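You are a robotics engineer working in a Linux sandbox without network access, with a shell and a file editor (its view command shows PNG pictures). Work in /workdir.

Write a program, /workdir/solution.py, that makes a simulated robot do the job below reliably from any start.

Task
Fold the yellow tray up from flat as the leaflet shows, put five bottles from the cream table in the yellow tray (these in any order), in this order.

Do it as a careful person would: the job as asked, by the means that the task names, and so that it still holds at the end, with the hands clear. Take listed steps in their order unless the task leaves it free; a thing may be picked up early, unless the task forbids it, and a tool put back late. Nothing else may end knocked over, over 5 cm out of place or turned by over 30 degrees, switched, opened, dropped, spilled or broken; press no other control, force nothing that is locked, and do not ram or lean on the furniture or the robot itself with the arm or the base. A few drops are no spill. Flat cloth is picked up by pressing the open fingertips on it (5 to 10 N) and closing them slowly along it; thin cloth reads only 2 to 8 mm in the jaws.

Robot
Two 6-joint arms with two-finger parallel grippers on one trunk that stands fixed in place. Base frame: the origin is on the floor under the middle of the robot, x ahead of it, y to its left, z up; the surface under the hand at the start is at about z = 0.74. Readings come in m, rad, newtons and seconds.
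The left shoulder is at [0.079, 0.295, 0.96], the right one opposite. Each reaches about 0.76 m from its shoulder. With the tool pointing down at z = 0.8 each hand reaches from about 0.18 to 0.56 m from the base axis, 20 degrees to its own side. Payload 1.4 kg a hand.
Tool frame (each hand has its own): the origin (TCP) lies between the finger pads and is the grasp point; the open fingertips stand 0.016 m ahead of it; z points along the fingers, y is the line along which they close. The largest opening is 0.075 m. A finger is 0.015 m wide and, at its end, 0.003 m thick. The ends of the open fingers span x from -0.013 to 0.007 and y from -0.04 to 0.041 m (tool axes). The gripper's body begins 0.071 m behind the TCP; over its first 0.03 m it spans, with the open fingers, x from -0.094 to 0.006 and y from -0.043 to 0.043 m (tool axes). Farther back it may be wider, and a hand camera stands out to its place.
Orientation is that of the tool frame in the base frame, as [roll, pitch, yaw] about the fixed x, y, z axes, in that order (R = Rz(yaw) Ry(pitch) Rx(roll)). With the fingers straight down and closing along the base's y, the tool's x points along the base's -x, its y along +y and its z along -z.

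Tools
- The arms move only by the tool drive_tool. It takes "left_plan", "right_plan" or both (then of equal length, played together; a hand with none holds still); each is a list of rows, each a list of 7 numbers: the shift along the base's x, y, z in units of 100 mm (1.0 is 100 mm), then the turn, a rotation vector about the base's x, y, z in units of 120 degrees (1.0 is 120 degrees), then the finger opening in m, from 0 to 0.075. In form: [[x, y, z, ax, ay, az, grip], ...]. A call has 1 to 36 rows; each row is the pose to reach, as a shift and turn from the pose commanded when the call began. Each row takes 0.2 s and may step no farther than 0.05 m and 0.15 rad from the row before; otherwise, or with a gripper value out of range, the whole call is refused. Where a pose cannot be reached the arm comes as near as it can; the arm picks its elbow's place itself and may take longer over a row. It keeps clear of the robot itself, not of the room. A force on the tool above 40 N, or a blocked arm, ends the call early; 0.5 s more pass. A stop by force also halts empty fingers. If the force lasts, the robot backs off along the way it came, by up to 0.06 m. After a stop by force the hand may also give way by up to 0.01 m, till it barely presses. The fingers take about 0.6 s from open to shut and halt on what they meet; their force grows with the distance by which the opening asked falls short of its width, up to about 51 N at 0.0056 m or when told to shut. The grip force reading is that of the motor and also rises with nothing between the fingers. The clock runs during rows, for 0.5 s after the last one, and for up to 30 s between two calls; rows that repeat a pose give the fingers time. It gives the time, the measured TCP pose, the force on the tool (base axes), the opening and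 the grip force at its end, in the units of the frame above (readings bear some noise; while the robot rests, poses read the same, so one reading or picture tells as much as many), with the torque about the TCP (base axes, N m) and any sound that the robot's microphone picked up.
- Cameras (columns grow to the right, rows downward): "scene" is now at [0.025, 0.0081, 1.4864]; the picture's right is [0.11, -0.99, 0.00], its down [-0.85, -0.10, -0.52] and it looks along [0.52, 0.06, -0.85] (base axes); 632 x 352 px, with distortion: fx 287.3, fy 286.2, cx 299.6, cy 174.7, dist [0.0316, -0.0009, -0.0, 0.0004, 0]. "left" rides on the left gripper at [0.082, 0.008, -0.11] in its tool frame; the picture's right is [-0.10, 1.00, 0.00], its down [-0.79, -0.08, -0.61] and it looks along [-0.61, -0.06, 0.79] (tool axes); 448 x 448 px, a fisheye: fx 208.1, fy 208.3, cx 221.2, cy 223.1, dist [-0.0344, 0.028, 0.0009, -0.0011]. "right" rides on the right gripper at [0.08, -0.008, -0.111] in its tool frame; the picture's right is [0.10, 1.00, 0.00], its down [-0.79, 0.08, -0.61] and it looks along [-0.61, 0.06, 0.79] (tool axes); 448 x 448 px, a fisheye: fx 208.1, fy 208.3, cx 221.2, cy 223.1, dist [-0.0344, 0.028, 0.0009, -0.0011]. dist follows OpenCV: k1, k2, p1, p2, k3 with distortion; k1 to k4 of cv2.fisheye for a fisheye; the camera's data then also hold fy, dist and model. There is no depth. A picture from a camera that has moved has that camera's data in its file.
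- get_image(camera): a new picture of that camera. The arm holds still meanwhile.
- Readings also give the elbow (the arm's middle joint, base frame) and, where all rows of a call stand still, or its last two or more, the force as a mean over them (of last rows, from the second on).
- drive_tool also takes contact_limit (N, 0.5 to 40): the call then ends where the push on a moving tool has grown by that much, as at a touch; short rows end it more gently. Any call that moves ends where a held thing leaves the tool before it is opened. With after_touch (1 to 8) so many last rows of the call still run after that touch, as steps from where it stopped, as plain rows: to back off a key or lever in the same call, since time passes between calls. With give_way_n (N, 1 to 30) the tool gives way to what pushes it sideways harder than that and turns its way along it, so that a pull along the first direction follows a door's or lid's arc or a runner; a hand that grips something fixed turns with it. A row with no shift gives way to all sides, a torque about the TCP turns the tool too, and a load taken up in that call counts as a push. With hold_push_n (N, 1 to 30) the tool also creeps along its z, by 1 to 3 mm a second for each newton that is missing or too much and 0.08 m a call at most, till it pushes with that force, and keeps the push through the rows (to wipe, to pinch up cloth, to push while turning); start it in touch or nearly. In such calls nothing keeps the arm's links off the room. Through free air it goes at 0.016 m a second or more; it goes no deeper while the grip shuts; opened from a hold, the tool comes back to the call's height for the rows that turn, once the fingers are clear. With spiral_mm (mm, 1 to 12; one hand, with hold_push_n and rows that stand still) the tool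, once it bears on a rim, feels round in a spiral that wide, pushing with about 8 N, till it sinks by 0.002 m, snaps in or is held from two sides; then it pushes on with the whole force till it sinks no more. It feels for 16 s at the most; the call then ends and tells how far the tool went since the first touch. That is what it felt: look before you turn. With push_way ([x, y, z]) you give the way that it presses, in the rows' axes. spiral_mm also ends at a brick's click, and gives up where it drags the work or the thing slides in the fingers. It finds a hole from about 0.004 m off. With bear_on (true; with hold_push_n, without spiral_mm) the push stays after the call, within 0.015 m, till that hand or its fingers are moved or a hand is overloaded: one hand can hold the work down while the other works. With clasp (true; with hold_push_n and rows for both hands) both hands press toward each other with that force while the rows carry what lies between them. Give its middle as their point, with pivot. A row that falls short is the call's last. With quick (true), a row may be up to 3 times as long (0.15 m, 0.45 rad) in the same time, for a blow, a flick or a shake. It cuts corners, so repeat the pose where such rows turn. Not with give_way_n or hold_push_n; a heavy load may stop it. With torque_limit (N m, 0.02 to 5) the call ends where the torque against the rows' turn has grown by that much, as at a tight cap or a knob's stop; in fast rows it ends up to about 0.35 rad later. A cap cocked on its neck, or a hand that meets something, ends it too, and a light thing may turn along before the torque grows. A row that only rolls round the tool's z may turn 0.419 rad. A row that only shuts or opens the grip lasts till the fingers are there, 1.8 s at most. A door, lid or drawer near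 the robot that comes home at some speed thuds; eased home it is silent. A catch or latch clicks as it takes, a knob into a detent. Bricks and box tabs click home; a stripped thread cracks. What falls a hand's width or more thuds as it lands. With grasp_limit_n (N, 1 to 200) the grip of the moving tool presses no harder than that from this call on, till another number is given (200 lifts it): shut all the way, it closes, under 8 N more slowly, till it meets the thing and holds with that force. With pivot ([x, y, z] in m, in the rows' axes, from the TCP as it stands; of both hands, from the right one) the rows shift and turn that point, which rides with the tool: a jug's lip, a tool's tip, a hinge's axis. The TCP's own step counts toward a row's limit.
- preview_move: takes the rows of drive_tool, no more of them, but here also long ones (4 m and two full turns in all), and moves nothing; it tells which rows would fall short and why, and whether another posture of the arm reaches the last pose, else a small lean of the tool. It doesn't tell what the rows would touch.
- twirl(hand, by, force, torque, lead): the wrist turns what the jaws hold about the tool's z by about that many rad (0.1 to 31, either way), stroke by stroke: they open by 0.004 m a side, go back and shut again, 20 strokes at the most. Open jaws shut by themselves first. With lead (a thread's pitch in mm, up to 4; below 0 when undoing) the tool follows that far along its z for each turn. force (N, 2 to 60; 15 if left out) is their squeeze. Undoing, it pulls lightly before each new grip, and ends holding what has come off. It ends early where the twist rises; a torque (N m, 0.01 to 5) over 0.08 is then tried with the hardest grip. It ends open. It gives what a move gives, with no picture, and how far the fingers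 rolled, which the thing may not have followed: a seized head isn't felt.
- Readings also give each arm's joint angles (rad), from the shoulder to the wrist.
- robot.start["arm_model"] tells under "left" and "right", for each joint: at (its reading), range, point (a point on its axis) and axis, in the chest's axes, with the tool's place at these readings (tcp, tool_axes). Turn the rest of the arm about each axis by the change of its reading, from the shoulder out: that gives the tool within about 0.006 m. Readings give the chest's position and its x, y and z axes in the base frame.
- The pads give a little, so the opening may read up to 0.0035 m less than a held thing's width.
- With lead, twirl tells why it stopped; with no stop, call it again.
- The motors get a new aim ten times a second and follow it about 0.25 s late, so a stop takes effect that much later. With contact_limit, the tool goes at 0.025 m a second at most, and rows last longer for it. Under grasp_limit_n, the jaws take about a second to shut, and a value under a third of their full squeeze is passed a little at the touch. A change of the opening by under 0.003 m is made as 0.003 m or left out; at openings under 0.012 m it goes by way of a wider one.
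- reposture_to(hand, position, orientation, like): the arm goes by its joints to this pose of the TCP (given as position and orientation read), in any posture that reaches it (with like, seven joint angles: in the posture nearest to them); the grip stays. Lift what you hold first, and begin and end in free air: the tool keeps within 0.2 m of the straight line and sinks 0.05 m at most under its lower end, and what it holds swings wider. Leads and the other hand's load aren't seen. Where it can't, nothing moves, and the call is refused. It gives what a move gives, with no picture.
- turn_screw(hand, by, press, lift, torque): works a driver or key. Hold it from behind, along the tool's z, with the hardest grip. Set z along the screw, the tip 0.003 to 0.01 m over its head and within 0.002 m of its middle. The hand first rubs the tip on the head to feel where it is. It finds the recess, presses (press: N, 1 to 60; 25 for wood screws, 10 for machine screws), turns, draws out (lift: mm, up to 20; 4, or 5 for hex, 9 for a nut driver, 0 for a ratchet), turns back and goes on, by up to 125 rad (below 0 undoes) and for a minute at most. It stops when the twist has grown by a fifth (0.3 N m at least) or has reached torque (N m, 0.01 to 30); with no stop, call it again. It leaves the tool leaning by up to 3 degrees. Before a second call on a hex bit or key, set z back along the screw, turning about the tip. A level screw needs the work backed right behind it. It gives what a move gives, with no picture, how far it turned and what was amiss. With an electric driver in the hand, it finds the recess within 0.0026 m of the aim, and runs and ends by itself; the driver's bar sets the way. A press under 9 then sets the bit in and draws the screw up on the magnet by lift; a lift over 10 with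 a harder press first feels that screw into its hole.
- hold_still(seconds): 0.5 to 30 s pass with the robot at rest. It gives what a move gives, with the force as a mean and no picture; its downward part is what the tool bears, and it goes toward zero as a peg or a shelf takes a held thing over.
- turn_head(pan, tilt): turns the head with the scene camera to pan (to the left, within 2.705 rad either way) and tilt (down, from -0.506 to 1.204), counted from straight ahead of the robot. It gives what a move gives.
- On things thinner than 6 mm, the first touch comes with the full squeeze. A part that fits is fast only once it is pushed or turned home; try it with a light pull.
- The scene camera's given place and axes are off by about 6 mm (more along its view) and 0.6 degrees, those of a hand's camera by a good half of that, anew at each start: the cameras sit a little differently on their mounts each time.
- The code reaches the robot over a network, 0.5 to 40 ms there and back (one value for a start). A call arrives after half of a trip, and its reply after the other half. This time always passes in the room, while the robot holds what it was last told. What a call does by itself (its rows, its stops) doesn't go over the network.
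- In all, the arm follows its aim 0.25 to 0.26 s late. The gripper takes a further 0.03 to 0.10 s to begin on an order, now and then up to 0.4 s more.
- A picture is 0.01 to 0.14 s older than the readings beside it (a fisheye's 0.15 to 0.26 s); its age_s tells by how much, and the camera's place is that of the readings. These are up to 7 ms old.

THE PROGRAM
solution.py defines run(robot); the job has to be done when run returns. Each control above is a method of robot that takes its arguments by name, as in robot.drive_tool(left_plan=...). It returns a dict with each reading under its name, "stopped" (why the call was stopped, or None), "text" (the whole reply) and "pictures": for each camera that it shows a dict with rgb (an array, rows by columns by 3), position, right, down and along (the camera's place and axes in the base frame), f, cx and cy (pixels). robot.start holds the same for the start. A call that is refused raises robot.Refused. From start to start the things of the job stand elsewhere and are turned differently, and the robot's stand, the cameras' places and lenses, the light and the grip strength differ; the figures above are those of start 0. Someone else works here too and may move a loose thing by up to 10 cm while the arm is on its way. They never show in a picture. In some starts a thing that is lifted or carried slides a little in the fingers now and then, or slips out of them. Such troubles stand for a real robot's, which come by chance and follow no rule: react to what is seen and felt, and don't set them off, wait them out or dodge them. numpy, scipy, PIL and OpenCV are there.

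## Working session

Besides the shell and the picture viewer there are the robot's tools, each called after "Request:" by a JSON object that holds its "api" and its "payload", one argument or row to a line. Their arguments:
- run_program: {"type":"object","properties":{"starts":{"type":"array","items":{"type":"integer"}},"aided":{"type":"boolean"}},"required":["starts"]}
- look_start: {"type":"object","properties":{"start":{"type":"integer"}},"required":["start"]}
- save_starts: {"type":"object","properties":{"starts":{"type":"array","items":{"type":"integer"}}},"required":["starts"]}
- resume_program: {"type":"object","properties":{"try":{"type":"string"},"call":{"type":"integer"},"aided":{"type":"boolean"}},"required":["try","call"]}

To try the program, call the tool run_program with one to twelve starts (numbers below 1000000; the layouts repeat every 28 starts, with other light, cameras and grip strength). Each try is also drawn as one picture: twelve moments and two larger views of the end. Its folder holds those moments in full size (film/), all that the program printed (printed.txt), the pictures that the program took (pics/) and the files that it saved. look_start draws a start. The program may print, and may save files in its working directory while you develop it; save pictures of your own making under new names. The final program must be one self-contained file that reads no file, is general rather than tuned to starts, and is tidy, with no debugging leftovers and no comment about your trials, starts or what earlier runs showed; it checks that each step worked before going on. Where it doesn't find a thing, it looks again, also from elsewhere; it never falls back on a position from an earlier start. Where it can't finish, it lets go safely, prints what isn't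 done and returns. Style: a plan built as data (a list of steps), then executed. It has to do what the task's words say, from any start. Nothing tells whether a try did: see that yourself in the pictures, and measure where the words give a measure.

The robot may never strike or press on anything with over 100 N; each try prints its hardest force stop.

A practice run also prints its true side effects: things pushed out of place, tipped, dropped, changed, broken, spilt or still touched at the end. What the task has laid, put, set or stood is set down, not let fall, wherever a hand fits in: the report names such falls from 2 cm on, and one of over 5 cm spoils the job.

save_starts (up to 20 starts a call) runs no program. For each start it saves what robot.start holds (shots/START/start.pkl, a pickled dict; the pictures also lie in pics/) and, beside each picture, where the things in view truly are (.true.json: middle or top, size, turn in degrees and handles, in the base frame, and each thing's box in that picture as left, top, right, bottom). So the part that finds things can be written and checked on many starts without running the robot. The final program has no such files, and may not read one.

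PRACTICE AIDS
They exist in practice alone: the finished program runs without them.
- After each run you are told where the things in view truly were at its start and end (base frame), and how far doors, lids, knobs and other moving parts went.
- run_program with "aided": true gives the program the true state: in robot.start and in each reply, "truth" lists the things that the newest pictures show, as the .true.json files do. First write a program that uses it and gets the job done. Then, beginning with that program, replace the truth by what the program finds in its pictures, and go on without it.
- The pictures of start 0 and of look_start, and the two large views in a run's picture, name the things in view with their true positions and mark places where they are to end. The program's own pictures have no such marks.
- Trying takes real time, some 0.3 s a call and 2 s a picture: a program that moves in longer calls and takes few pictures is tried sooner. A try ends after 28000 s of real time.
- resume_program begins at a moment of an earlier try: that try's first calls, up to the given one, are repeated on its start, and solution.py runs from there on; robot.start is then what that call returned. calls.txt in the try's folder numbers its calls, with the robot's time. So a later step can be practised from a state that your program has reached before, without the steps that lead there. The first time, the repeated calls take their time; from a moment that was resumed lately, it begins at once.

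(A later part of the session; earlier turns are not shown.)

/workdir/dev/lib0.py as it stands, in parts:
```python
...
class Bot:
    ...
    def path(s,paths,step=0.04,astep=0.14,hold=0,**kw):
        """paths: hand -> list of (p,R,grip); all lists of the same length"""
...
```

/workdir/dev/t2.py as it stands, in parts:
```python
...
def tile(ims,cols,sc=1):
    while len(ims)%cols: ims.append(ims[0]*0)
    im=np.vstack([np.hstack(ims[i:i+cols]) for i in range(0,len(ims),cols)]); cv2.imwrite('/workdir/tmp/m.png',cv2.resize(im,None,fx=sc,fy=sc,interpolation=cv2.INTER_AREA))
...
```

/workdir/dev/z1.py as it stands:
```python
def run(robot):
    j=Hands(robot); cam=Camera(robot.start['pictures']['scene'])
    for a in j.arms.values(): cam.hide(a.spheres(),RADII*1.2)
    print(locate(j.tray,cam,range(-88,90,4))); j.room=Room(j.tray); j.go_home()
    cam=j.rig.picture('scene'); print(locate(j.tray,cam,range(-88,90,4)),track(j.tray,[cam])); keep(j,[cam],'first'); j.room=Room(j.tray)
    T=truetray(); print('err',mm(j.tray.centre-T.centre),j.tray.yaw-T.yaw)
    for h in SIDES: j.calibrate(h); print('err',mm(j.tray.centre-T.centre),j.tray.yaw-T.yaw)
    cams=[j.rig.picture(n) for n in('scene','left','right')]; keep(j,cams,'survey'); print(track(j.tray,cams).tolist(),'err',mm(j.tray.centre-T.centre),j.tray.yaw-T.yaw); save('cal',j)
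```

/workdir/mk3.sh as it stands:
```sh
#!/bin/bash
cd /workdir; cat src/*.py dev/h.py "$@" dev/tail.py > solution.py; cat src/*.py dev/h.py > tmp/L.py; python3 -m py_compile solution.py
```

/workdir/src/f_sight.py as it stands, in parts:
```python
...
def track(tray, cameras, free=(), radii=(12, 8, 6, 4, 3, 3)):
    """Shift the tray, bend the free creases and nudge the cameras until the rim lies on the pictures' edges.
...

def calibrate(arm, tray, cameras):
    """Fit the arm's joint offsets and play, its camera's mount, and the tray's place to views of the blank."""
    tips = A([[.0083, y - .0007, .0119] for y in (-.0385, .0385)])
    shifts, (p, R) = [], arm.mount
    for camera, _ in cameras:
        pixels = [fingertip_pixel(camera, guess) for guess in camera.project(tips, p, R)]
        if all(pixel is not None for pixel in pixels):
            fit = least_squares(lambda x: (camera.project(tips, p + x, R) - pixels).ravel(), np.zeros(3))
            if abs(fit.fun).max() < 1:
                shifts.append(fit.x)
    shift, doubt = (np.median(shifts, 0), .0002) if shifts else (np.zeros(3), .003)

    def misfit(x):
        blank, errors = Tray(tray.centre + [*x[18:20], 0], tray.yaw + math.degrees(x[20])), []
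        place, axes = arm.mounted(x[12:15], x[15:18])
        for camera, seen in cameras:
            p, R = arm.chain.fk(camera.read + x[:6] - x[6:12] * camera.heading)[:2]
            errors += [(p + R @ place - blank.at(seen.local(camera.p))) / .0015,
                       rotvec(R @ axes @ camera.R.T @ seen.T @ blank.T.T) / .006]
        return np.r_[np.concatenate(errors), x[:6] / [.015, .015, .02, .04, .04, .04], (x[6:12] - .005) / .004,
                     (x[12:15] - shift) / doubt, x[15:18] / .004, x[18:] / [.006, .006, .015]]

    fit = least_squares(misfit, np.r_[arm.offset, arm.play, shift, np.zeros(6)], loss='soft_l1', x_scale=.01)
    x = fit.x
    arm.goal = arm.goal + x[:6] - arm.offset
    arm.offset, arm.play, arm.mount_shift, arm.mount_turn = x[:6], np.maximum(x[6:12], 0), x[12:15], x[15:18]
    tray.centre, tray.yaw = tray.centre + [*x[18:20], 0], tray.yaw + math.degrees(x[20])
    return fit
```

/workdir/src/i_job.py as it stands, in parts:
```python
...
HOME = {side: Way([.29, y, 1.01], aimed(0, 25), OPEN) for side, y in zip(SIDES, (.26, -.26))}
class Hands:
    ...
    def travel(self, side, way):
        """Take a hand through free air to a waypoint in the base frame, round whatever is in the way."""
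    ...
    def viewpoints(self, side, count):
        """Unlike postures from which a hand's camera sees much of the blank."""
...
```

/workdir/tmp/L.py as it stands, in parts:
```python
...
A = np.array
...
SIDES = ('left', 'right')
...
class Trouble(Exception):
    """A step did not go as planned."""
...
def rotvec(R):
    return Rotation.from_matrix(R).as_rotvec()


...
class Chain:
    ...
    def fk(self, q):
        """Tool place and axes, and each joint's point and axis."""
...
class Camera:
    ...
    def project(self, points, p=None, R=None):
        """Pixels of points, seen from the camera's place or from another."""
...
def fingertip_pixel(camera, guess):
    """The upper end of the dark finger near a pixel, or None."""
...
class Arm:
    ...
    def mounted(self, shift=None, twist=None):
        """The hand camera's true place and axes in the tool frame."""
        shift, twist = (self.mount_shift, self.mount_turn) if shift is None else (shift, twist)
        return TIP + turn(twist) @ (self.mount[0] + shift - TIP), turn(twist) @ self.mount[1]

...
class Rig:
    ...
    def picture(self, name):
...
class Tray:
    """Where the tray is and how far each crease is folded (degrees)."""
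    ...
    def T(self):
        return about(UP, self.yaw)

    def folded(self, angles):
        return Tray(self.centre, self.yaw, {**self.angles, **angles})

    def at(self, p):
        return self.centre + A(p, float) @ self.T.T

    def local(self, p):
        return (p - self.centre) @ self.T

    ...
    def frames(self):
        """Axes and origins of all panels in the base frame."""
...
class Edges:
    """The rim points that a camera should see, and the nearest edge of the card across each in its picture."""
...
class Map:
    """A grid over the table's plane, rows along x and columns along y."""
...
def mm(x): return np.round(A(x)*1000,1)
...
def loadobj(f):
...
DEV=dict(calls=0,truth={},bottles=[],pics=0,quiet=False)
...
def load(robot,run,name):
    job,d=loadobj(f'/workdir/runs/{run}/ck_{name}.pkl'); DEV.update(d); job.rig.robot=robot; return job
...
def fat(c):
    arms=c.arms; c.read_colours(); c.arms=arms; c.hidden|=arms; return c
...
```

```bash
cd /workdir && python3 - <<'E'
s=open('/workdir/src/f_sight.py').read()
a=s.index("def calibrate")
s=s[:a]+'''def mount_shift(arm, cameras):
    """How far a hand camera sits from its given place, by where it shows the open fingertips; None if it does not."""
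    tips = A([[.0083, y - .0007, .0119] for y in (-.0385, .0385)])
    shifts, (p, R) = [], arm.mount
    for camera in cameras:
        pixels = [fingertip_pixel(camera, near) for near in camera.project(tips, p, R)]
        if all(pixel is not None for pixel in pixels):
            fit = least_squares(lambda x: (camera.project(tips, p + x, R) - pixels).ravel(), np.zeros(3))
            if abs(fit.fun).max() < 1:
                shifts.append(fit.x)
    return np.median(shifts, 0) if shifts else None


def calibrate(views, blank):
    """Fit the arms' joint offsets and play and their cameras' mounts to their views of the blank, and give its place.

    For each arm, views lists cameras, each with the tray as it was fitted to that camera alone."""
    data = [(arm, mount_shift(arm, [camera for camera, _ in pairs]),
             *map(A, zip(*[(camera.read, camera.heading, seen.local(camera.p), seen.T.T @ camera.R) for camera, seen in pairs])))
            for arm, pairs in views.items()]

    def placed(x):
        return Tray(blank.centre + [*x[:2], 0], blank.yaw + math.degrees(x[2]))

    def misfit(x):
        tray, errors = placed(x), [x[:3] / [.01, .01, .015]]
        for (arm, shift, read, heading, p_seen, R_seen), own in zip(data, x[3:].reshape(-1, 18)):
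            p, R = arm.chain.fk(read + own[:6] - own[6:12] * heading)[:2]
            place, axes = arm.mounted(own[12:15], own[15:])
            errors += [(p + R @ place - tray.at(p_seen)).ravel() / .0015,
                       rotvec(R @ axes @ np.swapaxes(tray.T @ R_seen, 1, 2)).ravel() / .006,
                       own[:6] / [.015, .015, .02, .04, .04, .04], (own[6:12] - .005) / .004, own[15:] / .004,
                       own[12:15] / .003 if shift is None else (own[12:15] - shift) / .0002]
        return np.concatenate(errors)

    start = np.concatenate([np.zeros(3)] + [np.r_[arm.offset, arm.play, arm.mount_shift, arm.mount_turn] for arm in views])
    fit = least_squares(misfit, start, loss='soft_l1', x_scale=.01)
    x = fit.x
    DEV['fit'] = fit.fun, [d[1] is not None for d in data]
    for arm, own in zip(views, x[3:].reshape(-1, 18)):
        arm.goal = arm.goal + own[:6] - arm.offset
        arm.offset, arm.play, arm.mount_shift, arm.mount_turn = own[:6], np.maximum(own[6:12], 0), own[12:15], own[15:]
    return placed(x)

'''
open('/workdir/src/f_sight.py','w').write(s)
s=open('/workdir/src/i_job.py').read()
a=s.index("    def calibrate")
s=s[:a]+'''    def calibrate(self):
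        blank, views = self.tray, {}
        for side, arm in self.arms.items():
            self.rig.picture(side)
            for way in self.viewpoints(side, 7):
                self.travel(side, way)
                camera, seen = self.rig.picture(side), self.tray.folded({})
                (expected, agreed), = track(seen, [camera], radii=(30, 22, 16, 12, 8, 6, 4, 3, 3, 3))
                print(f'{agreed}/{expected}', end=' ')
                if agreed > max(40, .7 * expected):
                    views.setdefault(arm, []).append((camera, seen))
                    self.tray = calibrate(views, blank)
            if len(views.get(arm, ())) < 4:
                raise Trouble(f'the {side} camera did not make out the blank')
            print(side, mm(arm.offset), mm(arm.play), mm(arm.mount_shift), 'rms %.2f' % DEV['fit'][0].std(), DEV['fit'][1])
            self.travel(side, HOME[side])
        for arm in views:
            arm.doubt = A([.003] * 3 + [.012] * 3)

'''
open('/workdir/src/i_job.py','w').write(s)
s=open('/workdir/dev/z1.py').read()
s=s.replace("for h in SIDES: j.calibrate(h); print","j.calibrate(); print")
open('/workdir/dev/z1.py','w').write(s)
E
./mk3.sh dev/z1.py; cat > outs.sh <<'E'
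#!/bin/bash
# outs.sh N width : out.txt of the last N runs
for d in $(ls -d /workdir/runs/* | sort -V | tail -${1:-1}); do echo "== $(basename $d)"; cut -c1-${2:-200} $d/out.txt; done
E
chmod +x outs.sh
```

```text
(no output)
```

Request:
{"api": "run_program", "payload": {
  "starts": [25,21,14,16,26,12],
  "aided": true
}}

```text
start 25: the program ran to its end; ended at 130 s after 40 calls; force stops 0; side effects: none; picture: runs/068_start25/film.png
truly, at the start (base frame, m): yellow tray middle [0.544, 0.22, 0.741], turned 113.0 degrees; bottle middle [0.679, 0.47, 0.778], turned 65.0 degrees; yellow tray inside top [0.54, 0.218, 0.743], turned 113.0 degrees; bottle middle [0.489, -0.06, 0.778], turned -156.0 degrees; bottle middle [0.669, 0.395, 0.778], turned -13.0 degrees; bottle middle [0.611, -0.093, 0.778], turned -96.0 degrees; bottle middle [0.515, 0.504, 0.778], turned -96.0 degrees; deer card middle [0.453, -0.302, 0.824], turned -90.0 degrees; yellow tray right back ear middle [0.405, 0.313, 0.741], turned to 0.0 degrees (shut 90.0, open 0.0); fish card middle [0.515, -0.38, 0.824], turned -90.0 degrees; yellow tray right inner wall middle [0.469, 0.396, 0.741], turned to 0.0 degrees (shut 90.0, open 0.0); yellow tray right wall top middle [0.48, 0.372, 0.741], turned to 0.0 degrees (shut 90.0, open 0.0); yellow tray right outer wall middle [0.49, 0.346, 0.741], turned to 0.0 degrees (shut 90.0, open 0.0); car card middle [0.571, -0.458, 0.824], turned -90.0 degrees; yellow tray right front ear middle [0.574, 0.385, 0.741], turned to 0.0 degrees (shut 90.0, open 0.0); yellow tray back wall middle [0.458, 0.183, 0.741], turned to 0.0 degrees (shut 90.0, open 0.0)
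truly, at the end (base frame, m): yellow tray middle [0.544, 0.22, 0.741], turned 113.0 degrees; bottle middle [0.679, 0.47, 0.778], turned 65.0 degrees; yellow tray inside top [0.54, 0.218, 0.743], turned 113.0 degrees; bottle middle [0.489, -0.06, 0.778], turned -156.0 degrees; bottle middle [0.669, 0.395, 0.778], turned -13.0 degrees; bottle middle [0.611, -0.093, 0.778], turned -96.0 degrees; bottle middle [0.515, 0.504, 0.778], turned -96.0 degrees; deer card middle [0.453, -0.302, 0.824], turned -90.0 degrees; yellow tray right back ear middle [0.405, 0.313, 0.741], turned to 0.0 degrees (shut 90.0, open 0.0); fish card middle [0.515, -0.38, 0.824], turned -90.0 degrees; yellow tray back wall middle [0.458, 0.183, 0.741], turned to 0.0 degrees (shut 90.0, open 0.0); yellow tray right outer wall middle [0.49, 0.346, 0.741], turned to 0.0 degrees (shut 90.0, open 0.0); yellow tray right wall top middle [0.48, 0.372, 0.741], turned to 0.0 degrees (shut 90.0, open 0.0); yellow tray right inner wall middle [0.469, 0.396, 0.741], turned to 0.0 degrees (shut 90.0, open 0.0); car card middle [0.571, -0.458, 0.824], turned -90.0 degrees; yellow tray left back ear middle [0.514, 0.055, 0.741], turned to 0.0 degrees (shut 90.0, open 0.0)
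truly, parts that move: yellow tray right back ear turns from 90 (shut) to 0 (open) degrees: 0 at the start, 0 to 0 on the way, 0 at the end; yellow tray right inner wall turns from 90 (shut) to 0 (open) degrees: 0 at the start, 0 to 0 on the way, 0 at the end; yellow tray right wall top turns from 90 (shut) to 0 (open) degrees: 0 at the start, 0 to 0 on the way, 0 at the end; yellow tray right outer wall turns from 90 (shut) to 0 (open) degrees: 0 at the start, 0 to 0 on the way, 0 at the end; yellow tray right front ear turns from 90 (shut) to 0 (open) degrees: 0 at the start, 0 to 0 on the way, 0 at the end; yellow tray back wall turns from 90 (shut) to 0 (open) degrees: 0 at the start, 0 to 0 on the way, 0 at the end; yellow tray left back ear turns from 90 (shut) to 0 (open) degrees: 0 at the start, 0 to 0 on the way, 0 at the end; yellow tray front wall turns from 90 (shut) to 0 (open) degrees: 0 at the start, 0 to 0 on the way, 0 at the end

start 21: the program ran to its end; ended at 130 s after 40 calls; force stops 0; side effects: none; picture: runs/068_start21/film.png
truly, at the start (base frame, m): yellow tray middle [0.527, 0.033, 0.741], turned -69.0 degrees; bottle middle [0.463, -0.251, 0.778], turned -151.0 degrees; yellow tray inside top [0.53, 0.035, 0.743], turned -69.0 degrees; bottle middle [0.437, 0.305, 0.778], turned -58.0 degrees; bottle middle [0.583, 0.314, 0.778], turned 95.0 degrees; bottle middle [0.562, -0.276, 0.778], turned -101.0 degrees; bottle middle [0.519, 0.314, 0.778], turned -19.0 degrees; yellow tray left front ear middle [0.39, 0.131, 0.741], turned to 0.0 degrees (shut 90.0, open 0.0); yellow tray left inner wall middle [0.457, 0.212, 0.741], turned to 0.0 degrees (shut 90.0, open 0.0); yellow tray left wall top middle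 [0.466, 0.187, 0.741], turned to 0.0 degrees (shut 90.0, open 0.0); yellow tray left outer wall middle [0.476, 0.161, 0.741], turned to 0.0 degrees (shut 90.0, open 0.0); yellow tray front wall middle [0.44, -0.001, 0.741], turned to 0.0 degrees (shut 90.0, open 0.0); yellow tray right front ear middle [0.492, -0.131, 0.741], turned to 0.0 degrees (shut 90.0, open 0.0); yellow tray left back ear middle [0.561, 0.197, 0.741], turned to 0.0 degrees (shut 90.0, open 0.0); yellow tray right outer wall middle [0.577, -0.095, 0.741], turned to 0.0 degrees (shut 90.0, open 0.0); yellow tray right wall top middle [0.587, -0.12, 0.741], turned to 0.0 degrees (shut 90.0, open 0.0)
truly, at the end (base frame, m): yellow tray middle [0.527, 0.033, 0.741], turned -69.0 degrees; bottle middle [0.463, -0.251, 0.778], turned -151.0 degrees; yellow tray inside top [0.53, 0.035, 0.743], turned -69.0 degrees; bottle middle [0.437, 0.305, 0.778], turned -58.0 degrees; bottle middle [0.583, 0.314, 0.778], turned 95.0 degrees; bottle middle [0.562, -0.276, 0.778], turned -101.0 degrees; bottle middle [0.519, 0.314, 0.778], turned -19.0 degrees; deer card middle [0.403, -0.452, 0.824], turned -90.0 degrees; yellow tray left front ear middle [0.39, 0.131, 0.741], turned to 0.0 degrees (shut 90.0, open 0.0); yellow tray left inner wall middle [0.457, 0.212, 0.741], turned to 0.0 degrees (shut 90.0, open 0.0); yellow tray left wall top middle [0.466, 0.187, 0.741], turned to 0.0 degrees (shut 90.0, open 0.0); yellow tray left outer wall middle [0.476, 0.161, 0.741], turned to 0.0 degrees (shut 90.0, open 0.0); yellow tray right front ear middle [0.492, -0.131, 0.741], turned to 0.0 degrees (shut 90.0, open 0.0); fish card middle [0.465, -0.53, 0.824], turned -90.0 degrees; yellow tray left back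 ear middle [0.561, 0.197, 0.741], turned to 0.0 degrees (shut 90.0, open 0.0); yellow tray front wall middle [0.44, -0.001, 0.741], turned to 0.0 degrees (shut 90.0, open 0.0)
truly, parts that move: yellow tray left front ear turns from 90 (shut) to 0 (open) degrees: 0 at the start, 0 to 0 on the way, 0 at the end; yellow tray left inner wall turns from 90 (shut) to 0 (open) degrees: 0 at the start, 0 to 0 on the way, 0 at the end; yellow tray left wall top turns from 90 (shut) to 0 (open) degrees: 0 at the start, 0 to 0 on the way, 0 at the end; yellow tray left outer wall turns from 90 (shut) to 0 (open) degrees: 0 at the start, 0 to 0 on the way, 0 at the end; yellow tray front wall turns from 90 (shut) to 0 (open) degrees: 0 at the start, 0 to 0 on the way, 0 at the end; yellow tray right front ear turns from 90 (shut) to 0 (open) degrees: 0 at the start, 0 to 0 on the way, 0 at the end; yellow tray left back ear turns from 90 (shut) to 0 (open) degrees: 0 at the start, 0 to 0 on the way, 0 at the end; yellow tray right outer wall turns from 90 (shut) to 0 (open) degrees: 0 at the start, 0 to 0 on the way, 0 at the end

start 14: the program ran to its end; ended at 131 s after 40 calls; force stops 0; side effects: none; picture: runs/068_start14/film.png
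truly, at the start (base frame, m): yellow tray middle [0.538, 0.076, 0.741], turned -79.0 degrees; bottle middle [0.5, 0.323, 0.778], turned -56.0 degrees; yellow tray inside top [0.542, 0.077, 0.743], turned -79.0 degrees; bottle middle [0.693, -0.197, 0.778], turned -83.0 degrees; bottle middle [0.539, -0.209, 0.778], turned 159.0 degrees; bottle middle [0.662, 0.394, 0.778], turned 59.0 degrees; bottle middle [0.578, 0.401, 0.778], turned -15.0 degrees; yellow tray left front ear middle [0.42, 0.196, 0.741], turned to 0.0 degrees (shut 90.0, open 0.0); yellow tray left inner wall middle [0.5, 0.264, 0.741], turned to 0.0 degrees (shut 90.0, open 0.0); yellow tray left wall top middle [0.505, 0.238, 0.741], turned to 0.0 degrees (shut 90.0, open 0.0); yellow tray left outer wall middle [0.511, 0.211, 0.741], turned to 0.0 degrees (shut 90.0, open 0.0); yellow tray front wall middle [0.447, 0.058, 0.741], turned to 0.0 degrees (shut 90.0, open 0.0); yellow tray right front ear middle [0.476, -0.08, 0.741], turned to 0.0 degrees (shut 90.0, open 0.0); yellow tray left back ear middle [0.6, 0.232, 0.741], turned to 0.0 degrees (shut 90.0, open 0.0); yellow tray right outer wall middle [0.565, -0.059, 0.741], turned to 0.0 degrees (shut 90.0, open 0.0); yellow tray right wall top middle [0.57, -0.086, 0.741], turned to 0.0 degrees (shut 90.0, open 0.0)
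truly, at the end (base frame, m): yellow tray middle [0.538, 0.076, 0.741], turned -79.0 degrees; bottle middle [0.5, 0.323, 0.778], turned -56.0 degrees; yellow tray inside top [0.542, 0.077, 0.743], turned -79.0 degrees; bottle middle [0.693, -0.197, 0.778], turned -83.0 degrees; bottle middle [0.539, -0.209, 0.778], turned 159.0 degrees; bottle middle [0.662, 0.394, 0.778], turned 59.0 degrees; bottle middle [0.578, 0.401, 0.778], turned -15.0 degrees; deer card middle [0.453, -0.402, 0.824], turned -90.0 degrees; yellow tray left front ear middle [0.42, 0.196, 0.741], turned to 0.0 degrees (shut 90.0, open 0.0); yellow tray left inner wall middle [0.5, 0.264, 0.741], turned to 0.0 degrees (shut 90.0, open 0.0); yellow tray left wall top middle [0.505, 0.238, 0.741], turned to 0.0 degrees (shut 90.0, open 0.0); yellow tray left outer wall middle [0.511, 0.211, 0.741], turned to 0.0 degrees (shut 90.0, open 0.0); fish card middle [0.515, -0.48, 0.824], turned -90.0 degrees; yellow tray front wall middle [0.447, 0.058, 0.741], turned to 0.0 degrees (shut 90.0, open 0.0); yellow tray right front ear middle [0.476, -0.08, 0.741], turned to 0.0 degrees (shut 90.0, open 0.0); yellow tray left back ear middle [0.6, 0.232, 0.741], turned to 0.0 degrees (shut 90.0, open 0.0)
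truly, parts that move: yellow tray left front ear turns from 90 (shut) to 0 (open) degrees: 0 at the start, 0 to 0 on the way, 0 at the end; yellow tray left inner wall turns from 90 (shut) to 0 (open) degrees: 0 at the start, 0 to 0 on the way, 0 at the end; yellow tray left wall top turns from 90 (shut) to 0 (open) degrees: 0 at the start, 0 to 0 on the way, 0 at the end; yellow tray left outer wall turns from 90 (shut) to 0 (open) degrees: 0 at the start, 0 to 0 on the way, 0 at the end; yellow tray front wall turns from 90 (shut) to 0 (open) degrees: 0 at the start, 0 to 0 on the way, 0 at the end; yellow tray right front ear turns from 90 (shut) to 0 (open) degrees: 0 at the start, 0 to 0 on the way, 0 at the end; yellow tray left back ear turns from 90 (shut) to 0 (open) degrees: 0 at the start, 0 to 0 on the way, 0 at the end; yellow tray right outer wall turns from 90 (shut) to 0 (open) degrees: 0 at the start, 0 to 0 on the way, 0 at the end

start 16: the program ran to its end; ended at 136 s after 40 calls; force stops 0; side effects: none; picture: runs/068_start16/film.png
truly, at the start (base frame, m): yellow tray middle [0.485, 0.247, 0.741], turned -96.0 degrees; bottle middle [0.35, 0.493, 0.778], turned -105.0 degrees; yellow tray inside top [0.489, 0.247, 0.743], turned -96.0 degrees; bottle middle [0.572, 0.481, 0.778], turned 96.0 degrees; bottle middle [0.376, 0.429, 0.778], turned -6.0 degrees; bottle middle [0.587, -0.083, 0.778], turned -97.0 degrees; bottle middle [0.363, -0.058, 0.778], turned 156.0 degrees; yellow tray left front ear middle [0.409, 0.397, 0.741], turned to 0.0 degrees (shut 90.0, open 0.0); yellow tray right front ear middle [0.379, 0.117, 0.741], turned to 0.0 degrees (shut 90.0, open 0.0); yellow tray front wall middle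 [0.393, 0.257, 0.741], turned to 0.0 degrees (shut 90.0, open 0.0); yellow tray left outer wall middle [0.5, 0.384, 0.741], turned to 0.0 degrees (shut 90.0, open 0.0); yellow tray left wall top middle [0.503, 0.411, 0.741], turned to 0.0 degrees (shut 90.0, open 0.0); yellow tray right inner wall middle [0.465, 0.057, 0.741], turned to 0.0 degrees (shut 90.0, open 0.0); yellow tray left inner wall middle [0.506, 0.438, 0.741], turned to 0.0 degrees (shut 90.0, open 0.0); yellow tray right wall top middle [0.468, 0.083, 0.741], turned to 0.0 degrees (shut 90.0, open 0.0); yellow tray right outer wall middle [0.471, 0.111, 0.741], turned to 0.0 degrees (shut 90.0, open 0.0)
truly, at the end (base frame, m): yellow tray middle [0.485, 0.247, 0.741], turned -96.0 degrees; bottle middle [0.35, 0.493, 0.778], turned -105.0 degrees; yellow tray inside top [0.489, 0.247, 0.743], turned -96.0 degrees; bottle middle [0.572, 0.481, 0.778], turned 96.0 degrees; bottle middle [0.376, 0.429, 0.778], turned -6.0 degrees; bottle middle [0.587, -0.083, 0.778], turned -97.0 degrees; bottle middle [0.363, -0.058, 0.778], turned 156.0 degrees; deer card middle [0.353, -0.302, 0.824], turned -90.0 degrees; fish card middle [0.415, -0.38, 0.824], turned -90.0 degrees; yellow tray front wall middle [0.393, 0.257, 0.741], turned to 0.0 degrees (shut 90.0, open 0.0); yellow tray left front ear middle [0.409, 0.397, 0.741], turned to 0.0 degrees (shut 90.0, open 0.0); yellow tray right front ear middle [0.379, 0.117, 0.741], turned to 0.0 degrees (shut 90.0, open 0.0); car card middle [0.471, -0.458, 0.824], turned -90.0 degrees; yellow tray left outer wall middle [0.5, 0.384, 0.741], turned to 0.0 degrees (shut 90.0, open 0.0); yellow tray right outer wall middle [0.471, 0.111, 0.741], turned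 to 0.0 degrees (shut 90.0, open 0.0); yellow tray left wall top middle [0.503, 0.411, 0.741], turned to 0.0 degrees (shut 90.0, open 0.0)
truly, parts that move: yellow tray left front ear turns from 90 (shut) to 0 (open) degrees: 0 at the start, 0 to 0 on the way, 0 at the end; yellow tray right front ear turns from 90 (shut) to 0 (open) degrees: 0 at the start, 0 to 0 on the way, 0 at the end; yellow tray front wall turns from 90 (shut) to 0 (open) degrees: 0 at the start, 0 to 0 on the way, 0 at the end; yellow tray left outer wall turns from 90 (shut) to 0 (open) degrees: 0 at the start, 0 to 0 on the way, 0 at the end; yellow tray left wall top turns from 90 (shut) to 0 (open) degrees: 0 at the start, 0 to 0 on the way, 0 at the end; yellow tray right inner wall turns from 90 (shut) to 0 (open) degrees: 0 at the start, 0 to 0 on the way, 0 at the end; yellow tray left inner wall turns from 90 (shut) to 0 (open) degrees: 0 at the start, 0 to 0 on the way, 0 at the end; yellow tray right wall top turns from 90 (shut) to 0 (open) degrees: 0 at the start, 0 to 0 on the way, 0 at the end

start 26: the program ran to its end; ended at 122 s after 40 calls; force stops 0; side effects: none; picture: runs/068_start26/film.png
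truly, at the start (base frame, m): yellow tray middle [0.526, 0.186, 0.741], turned -80.0 degrees; bottle middle [0.513, 0.472, 0.778], turned -10.0 degrees; yellow tray inside top [0.53, 0.187, 0.743], turned -80.0 degrees; bottle middle [0.67, 0.447, 0.778], turned 94.0 degrees; bottle middle [0.405, 0.431, 0.778], turned -60.0 degrees; bottle middle [0.663, -0.014, 0.778], turned -76.0 degrees; bottle middle [0.438, -0.074, 0.778], turned -150.0 degrees; yellow tray left front ear middle [0.412, 0.309, 0.741], turned to 0.0 degrees (shut 90.0, open 0.0); yellow tray front wall middle [0.434, 0.17, 0.741], turned to 0.0 degrees (shut 90.0, open 0.0); yellow tray right front ear middle [0.459, 0.032, 0.741], turned to 0.0 degrees (shut 90.0, open 0.0); yellow tray left outer wall middle [0.503, 0.322, 0.741], turned to 0.0 degrees (shut 90.0, open 0.0); yellow tray left wall top middle [0.498, 0.349, 0.741], turned to 0.0 degrees (shut 90.0, open 0.0); yellow tray left inner wall middle [0.494, 0.375, 0.741], turned to 0.0 degrees (shut 90.0, open 0.0); yellow tray right outer wall middle [0.549, 0.051, 0.741], turned to 0.0 degrees (shut 90.0, open 0.0); yellow tray right wall top middle [0.554, 0.024, 0.741], turned to 0.0 degrees (shut 90.0, open 0.0); deer card middle [0.403, -0.302, 0.824], turned -90.0 degrees
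truly, at the end (base frame, m): yellow tray middle [0.526, 0.186, 0.741], turned -80.0 degrees; bottle middle [0.513, 0.472, 0.778], turned -10.0 degrees; yellow tray inside top [0.53, 0.187, 0.743], turned -80.0 degrees; bottle middle [0.67, 0.447, 0.778], turned 94.0 degrees; bottle middle [0.405, 0.431, 0.778], turned -60.0 degrees; bottle middle [0.663, -0.014, 0.778], turned -76.0 degrees; bottle middle [0.438, -0.074, 0.778], turned -150.0 degrees; deer card middle [0.403, -0.302, 0.824], turned -90.0 degrees; fish card middle [0.465, -0.38, 0.824], turned -90.0 degrees; yellow tray left front ear middle [0.412, 0.309, 0.741], turned to 0.0 degrees (shut 90.0, open 0.0); yellow tray front wall middle [0.434, 0.17, 0.741], turned to 0.0 degrees (shut 90.0, open 0.0); yellow tray left outer wall middle [0.503, 0.322, 0.741], turned to 0.0 degrees (shut 90.0, open 0.0); yellow tray left wall top middle [0.498, 0.349, 0.741], turned to 0.0 degrees (shut 90.0, open 0.0); car card middle [0.521, -0.458, 0.824], turned -90.0 degrees; yellow tray left inner wall middle [0.494, 0.375, 0.741], turned to 0.0 degrees (shut 90.0, open 0.0); yellow tray right front ear middle [0.459, 0.032, 0.741], turned to 0.0 degrees (shut 90.0, open 0.0)
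truly, parts that move: yellow tray left front ear turns from 90 (shut) to 0 (open) degrees: 0 at the start, 0 to 0 on the way, 0 at the end; yellow tray front wall turns from 90 (shut) to 0 (open) degrees: 0 at the start, 0 to 0 on the way, 0 at the end; yellow tray right front ear turns from 90 (shut) to 0 (open) degrees: 0 at the start, 0 to 0 on the way, 0 at the end; yellow tray left outer wall turns from 90 (shut) to 0 (open) degrees: 0 at the start, 0 to 0 on the way, 0 at the end; yellow tray left wall top turns from 90 (shut) to 0 (open) degrees: 0 at the start, 0 to 0 on the way, 0 at the end; yellow tray left inner wall turns from 90 (shut) to 0 (open) degrees: 0 at the start, 0 to 0 on the way, 0 at the end; yellow tray right outer wall turns from 90 (shut) to 0 (open) degrees: 0 at the start, 0 to 0 on the way, 0 at the end; yellow tray right wall top turns from 90 (shut) to 0 (open) degrees: 0 at the start, 0 to 0 on the way, 0 at the end

start 12: the program ran to its end; ended at 115 s after 39 calls; force stops 0; side effects: none; picture: runs/068_start12/film.png
truly, at the start (base frame, m): yellow tray middle [0.44, 0.169, 0.741], turned -78.0 degrees; bottle middle [0.318, 0.4, 0.778], turned -117.0 degrees; yellow tray inside top [0.444, 0.169, 0.743], turned -78.0 degrees; bottle middle [0.398, -0.184, 0.778], turned 169.0 degrees; bottle middle [0.512, 0.443, 0.778], turned 76.0 degrees; bottle middle [0.531, -0.14, 0.778], turned -120.0 degrees; bottle middle [0.424, 0.447, 0.778], turned 9.0 degrees; yellow tray left front ear middle [0.322, 0.288, 0.741], turned to 0.0 degrees (shut 90.0, open 0.0); yellow tray right front ear middle [0.378, 0.013, 0.741], turned to 0.0 degrees (shut 90.0, open 0.0); yellow tray left outer wall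 middle [0.413, 0.303, 0.741], turned to 0.0 degrees (shut 90.0, open 0.0); yellow tray left wall top middle [0.407, 0.33, 0.741], turned to 0.0 degrees (shut 90.0, open 0.0); yellow tray left inner wall middle [0.402, 0.356, 0.741], turned to 0.0 degrees (shut 90.0, open 0.0); yellow tray front wall middle [0.349, 0.15, 0.741], turned to 0.0 degrees (shut 90.0, open 0.0); yellow tray right wall top middle [0.473, 0.007, 0.741], turned to 0.0 degrees (shut 90.0, open 0.0); yellow tray right outer wall middle [0.468, 0.034, 0.741], turned to 0.0 degrees (shut 90.0, open 0.0); yellow tray right inner wall middle [0.479, -0.019, 0.741], turned to 0.0 degrees (shut 90.0, open 0.0)
truly, at the end (base frame, m): yellow tray middle [0.44, 0.169, 0.741], turned -78.0 degrees; bottle middle [0.318, 0.4, 0.778], turned -117.0 degrees; yellow tray inside top [0.444, 0.169, 0.743], turned -78.0 degrees; bottle middle [0.398, -0.184, 0.778], turned 169.0 degrees; bottle middle [0.512, 0.443, 0.778], turned 76.0 degrees; bottle middle [0.531, -0.14, 0.778], turned -120.0 degrees; bottle middle [0.424, 0.447, 0.778], turned 9.0 degrees; deer card middle [0.303, -0.352, 0.824], turned -90.0 degrees; fish card middle [0.365, -0.43, 0.824], turned -90.0 degrees; yellow tray left front ear middle [0.322, 0.288, 0.741], turned to 0.0 degrees (shut 90.0, open 0.0); yellow tray front wall middle [0.349, 0.15, 0.741], turned to 0.0 degrees (shut 90.0, open 0.0); yellow tray left outer wall middle [0.413, 0.303, 0.741], turned to 0.0 degrees (shut 90.0, open 0.0); yellow tray left wall top middle [0.407, 0.33, 0.741], turned to 0.0 degrees (shut 90.0, open 0.0); yellow tray left inner wall middle [0.402, 0.356, 0.741], turned to 0.0 degrees (shut 90.0, open 0.0); car card middle [0.421, -0.508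, 0.824], turned -90.0 degrees; yellow tray left back ear middle [0.502, 0.325, 0.741], turned to 0.0 degrees (shut 90.0, open 0.0)
truly, parts that move: yellow tray left front ear turns from 90 (shut) to 0 (open) degrees: 0 at the start, 0 to 0 on the way, 0 at the end; yellow tray right front ear turns from 90 (shut) to 0 (open) degrees: 0 at the start, 0 to 0 on the way, 0 at the end; yellow tray left outer wall turns from 90 (shut) to 0 (open) degrees: 0 at the start, 0 to 0 on the way, 0 at the end; yellow tray left wall top turns from 90 (shut) to 0 (open) degrees: 0 at the start, 0 to 0 on the way, 0 at the end; yellow tray left inner wall turns from 90 (shut) to 0 (open) degrees: 0 at the start, 0 to 0 on the way, 0 at the end; yellow tray front wall turns from 90 (shut) to 0 (open) degrees: 0 at the start, 0 to 0 on the way, 0 at the end; yellow tray right wall top turns from 90 (shut) to 0 (open) degrees: 0 at the start, 0 to 0 on the way, 0 at the end; yellow tray right outer wall turns from 90 (shut) to 0 (open) degrees: 0 at the start, 0 to 0 on the way, 0 at the end
```

```bash
cd /workdir && ./outs.sh 6 230
```

```text
== 068_start12
0.5488801
0.7932008 [[163 158]]
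err [ -2.3 -14.2   0. ] -0.8099366171109974
163/174 164/165 159/159 151/159 140/146 156/162 158/160 left [  1.3   5.3  -3.   26.9 -30.6 -55.3] [4.9 1.9 3.1 4.3 2.2 6.6] [-2.3 -2.2 -7. ] rms 0.59 [True]
137/139 152/158 152/161 167/169 168/176 164/188 156/159 right [ 3.3 -1.  11.  18.2 25.5  9.6] [3.2 0.  0.2 3.6 2.5 3.5] [-0.1  1.1  3.7] rms 0.58 [True, True]
err [-3.6 -1.1  0. ] -0.39335672083155515
[[165, 160], [180, 179], [180, 167]] err [ 0.2 -3.2  0. ] -0.563442876008061
CHECKPOINT cal call 39
cpu 22 s
== 068_start14
0.48241985
0.87434095 [[180 167]]
err [2.9 5.4 0. ] 0.24954518580454454
163/173 146/155 159/167 159/167 169/187 165/167 176/180 left [ 0.1 -0.9  5.3 31.7  9.  -3.2] [3.  1.8 1.5 3.7 0.3 4.7] [ 3.  -4.2 -3.3] rms 0.59 [True]
168/180 162/169 160/161 159/169 164/171 169/180 160/170 right [11.9 -5.9  9.1  3.3 17.  38.5] [3.2 2.6 5.  3.9 4.4 3.5] [ 1.3  2.2 -0.5] rms 0.67 [True, True]
err [-4.3  5.2  0. ] 1.0928549976065352
[[180, 168], [180, 171], [180, 165]] err [0.7 4.4 0. ] 0.7801204694255368
CHECKPOINT cal call 40
cpu 22 s
== 068_start16
0.6468833
0.65025073 [[134 130]]
err [10.6  9.6  0. ] -0.36913116300348925
154/174 143/148 160/160 133/133 156/173 172/173 159/177 left [-16.9   9.   -5.2  69.9 -70.9  57.4] [4.4 3.7 2.4 2.4 1.9 4.2] [0.3 2.7 2.3] rms 0.67 [True]
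172/180 140/147 149/160 152/170 163/173 150/150 149/152 right [ 27.4 -15.8  25.5 -33.8  15.8  34.1] [2.7 1.5 3.5 1.8 2.4 3.9] [-3.5  2.4  1.5] rms 0.87 [True, True]
err [-10.4  12.6   0. ] 2.3814470794867546
[[139, 136], [180, 175], [180, 158]] err [-3.4 12.4  0. ] 1.313337013305552
CHECKPOINT cal call 40
cpu 26 s
== 068_start21
0.51912034
0.92444646 [[180 173]]
err [-6.  -2.5  0. ] 0.08580209206398237
157/168 141/145 123/132 163/172 162/168 172/180 150/159 left [ 7.2  0.7  0.3 11.9 31.3  8.1] [2.1 2.2 3.9 3.  0.  6.6] [-3.7 -1.6  3.3] rms 0.62 [True]
161/180 161/177 163/170 164/172 173/186 149/162 162/190 right [-24.2  -0.    6.4  34.7 -29.6  -1.5] [3.8 3.3 4.6 3.4 2.3 2.6] [ 4.   0.5 -3.2] rms 0.59 [True, True]
err [-3.8 -3.2  0. ] -0.2663894389804291
[[180, 173], [180, 170], [180, 169]] err [-0.2 -3.1  0. ] -0.023488410164972606
CHECKPOINT cal call 40
cpu 22 s
== 068_start25
0.9065663
0.71754116 [[143 140]]
err [-0.6  3.3  0. ] -0.35423409922203675
152/179 154/166 164/166 155/174 162/173 170/184 153/174 left [ -6.8   8.4   0.5  54.8 -38.5 -80.4] [3.9 4.8 2.6 1.3 3.2 5.1] [-1.6 -1.3 -0.9] rms 0.54 [True]
133/143 148/154 151/168 154/171 166/181 139/161 150/162 right [ 13.4  -3.9  12.9   3.8   0.3 -36.8] [3.5 4.6 4.8 0.  3.4 2.5] [-4.6 -2.7  3.3] rms 0.67 [True, True]
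err [-9.7  7.4  0. ] 0.9419369605338801
[[148, 145], [180, 171], [180, 152]] err [-5.2  7.9  0. ] 0.6315367453420038
CHECKPOINT cal call 40
cpu 26 s
== 068_start26
0.43961614
0.78734547 [[147 145]]
err [ 1.1 -2.8  0. ] -0.2867473517515009
158/164 138/139 152/156 177/180 143/152 137/147 143/148 left [-0.   2.4  2.  19.6  9.1 -2.7] [1.7 3.7 1.8 3.2 0.  4.2] [-2.8  0.   1.4] rms 0.58 [True]
166/171 153/166 150/152 156/160 157/166 162/175 173/174 right [ -2.7  18.2  -1.7  73.4  54.1 -61.5] [4.7 5.6 2.1 0.3 2.8 2.7] [ 1.9 -3.5  0.3] rms 0.64 [True, True]
err [-6.6 -9.3  0. ] -1.4428365663054556
[[145, 143], [180, 177], [180, 157]] err [-1.6 -8.8  0. ] -0.9105884073247861
CHECKPOINT cal call 40
cpu 24 s
```

```bash
cd /workdir
cat > dev/t5.py <<'E'
exec(open('/workdir/dev/t3.py').read().split("if __name__")[0])
def get(f):
    d=loadobj(f); d['cams']=[fat(c) for c in d['cams']]; return d
if __name__=='__main__':
    ims=[]
    for n in (25,16):
        d=get(f'/workdir/runs/068_start{n}/x_survey.pkl'); s,l,r=[c.rgb[:,:,::-1] for c in d['cams']]
        ims+=[cv2.resize(s[40:264,170:394],(448,448),interpolation=cv2.INTER_CUBIC),l,r]
    tile(ims,3)
E
python3 dev/t5.py
```

```text
Traceback (most recent call last):
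  File "/workdir/dev/t5.py", line 1, in <module>
    exec(open('/workdir/dev/t3.py').read().split("if __name__")[0])
    ~~~~^^^^^^^^^^^^^^^^^^^^^^^^^^^^^^^^^^^^^^^^^^^^^^^^^^^^^^^^^^^
  File "<string>", line 1
    exec(open('/workdir/dev/t2.py').read().split("
                                                 ^
SyntaxError: unterminated string literal (detected at line 1)
```

View /workdir/tmp/m.png

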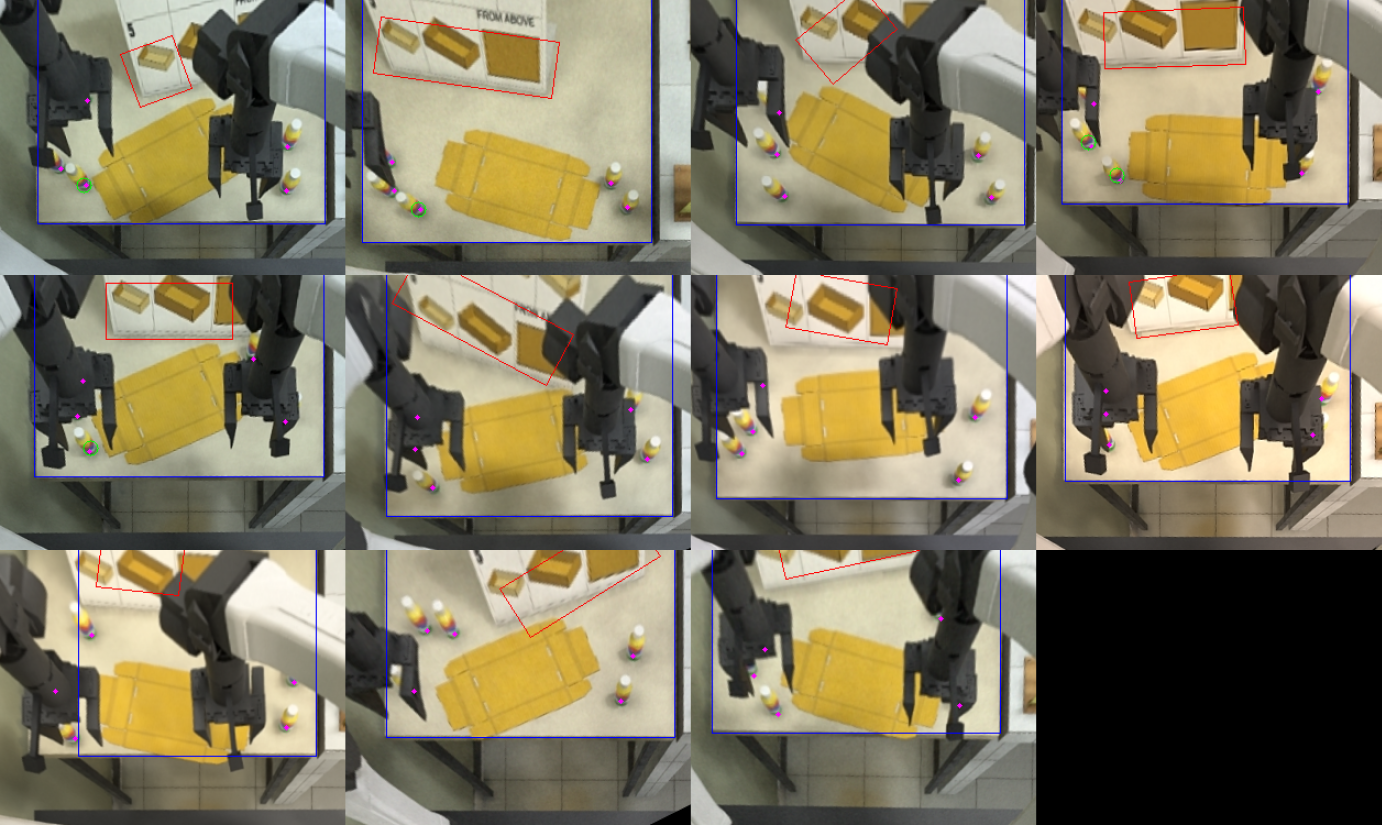

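```bash
cd /workdir && cat > dev/u.py <<'E'
import sys,pickle,json,glob,os
exec(open('/workdir/tmp/L.py').read())
def lay(n):
    st=pickle.load(open(f'/workdir/shots/{n}/start.pkl','rb')); th={}
    for f in glob.glob(f'/workdir/shots/{n}/pics/*.true.json'):
        d=json.load(open(f)); d=d if isinstance(d,list) else d['things']
        for t in d: th[(t['name'],tuple(np.round(t['centre'],2)) if t['name']=='bottle' else 0)]=t
    t=th['yellow tray',0]; tray=Tray([*t['centre'][:2],.74],t['yaw']%180-90)
    return st,tray,A([t['centre'] for k,t in th.items() if k[0]=='bottle']),th
def tile(ims,cols,sc=1):
    while len(ims)%cols: ims.append(ims[0]*0)
    im=np.vstack([np.hstack(ims[i:i+cols]) for i in range(0,len(ims),cols)]); cv2.imwrite('/workdir/tmp/m.png',cv2.resize(im,None,fx=sc,fy=sc,interpolation=cv2.INTER_AREA))
def topview(cam,room,tray,b=()):
    m=Map([.15,tray.centre[1]-.47],[.9,tray.centre[1]+.47],.74,.003); px=cam.project(m.points).astype(np.float32)
    im=cv2.remap(cam.rgb,px[...,0],px[...,1],cv2.INTER_LINEAR)[:,:,::-1].copy(); f=lambda p:tuple(int(v) for v in ((A(p[:2])-m.low)/m.cell)[::-1])
    cv2.rectangle(im,f([room.near,room.right]),f([1,room.left]),(255,0,0),1)
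    R,lo,hi=room.leaflet; cv2.polylines(im,[A([f(R@A(p)) for p in((lo[0],lo[1]),(lo[0],hi[1]),(hi[0],hi[1]),(hi[0],lo[1]))])],True,(0,0,255),1)
    for p in b: cv2.circle(im,f(p),2,(255,0,255),-1)
    for o in room.bottles: cv2.circle(im,f(o.middle),7,(0,255,0) if o.standing else (0,0,255),1)
    return im[::-1,::-1].copy()
def get(f):
    d=loadobj(f); d['cams']=[fat(c) for c in d['cams']]; return d
def overlay(cam,tray,r=3,dots=True):
    im=cam.rgb[:,:,::-1].copy(); k=1; o=0
    if not cam.fisheye:
        x0,y0=np.clip(cam.project(tray.centre).astype(int)-100,0,[432,152]); im=cv2.resize(im[y0:y0+200,x0:x0+200],(448,448),interpolation=cv2.INTER_CUBIC); k=448/200; o=A([x0,y0])-.5+.5/k
    e=Edges(cam,tray.frames(),r)
    if dots:
        for p,f,off in zip(e.pixels,e.found,e.off): cv2.circle(im,tuple(((p-o)*k*16).astype(int).tolist()),16,(255,0,0) if f and abs(off)<1.5 else (0,0,255),-1,shift=4)
    return im
class Fake:
    def __init__(s,st): s.start=st
def runs(pat='*'): return sorted(glob.glob(f'/workdir/runs/{pat}'),key=lambda s:(int(os.path.basename(s).split('_')[0]),s))
E
cat > dev/t5.py <<'E'
exec(open('/workdir/dev/u.py').read())
ims=[]
for n in (25,16):
    d=get(f'/workdir/runs/068_start{n}/x_survey.pkl'); ims+=[overlay(c,d['tray'],dots=False) for c in d['cams']]
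tile(ims,3)
E
python3 dev/t5.py
```

```text
(no output)
```

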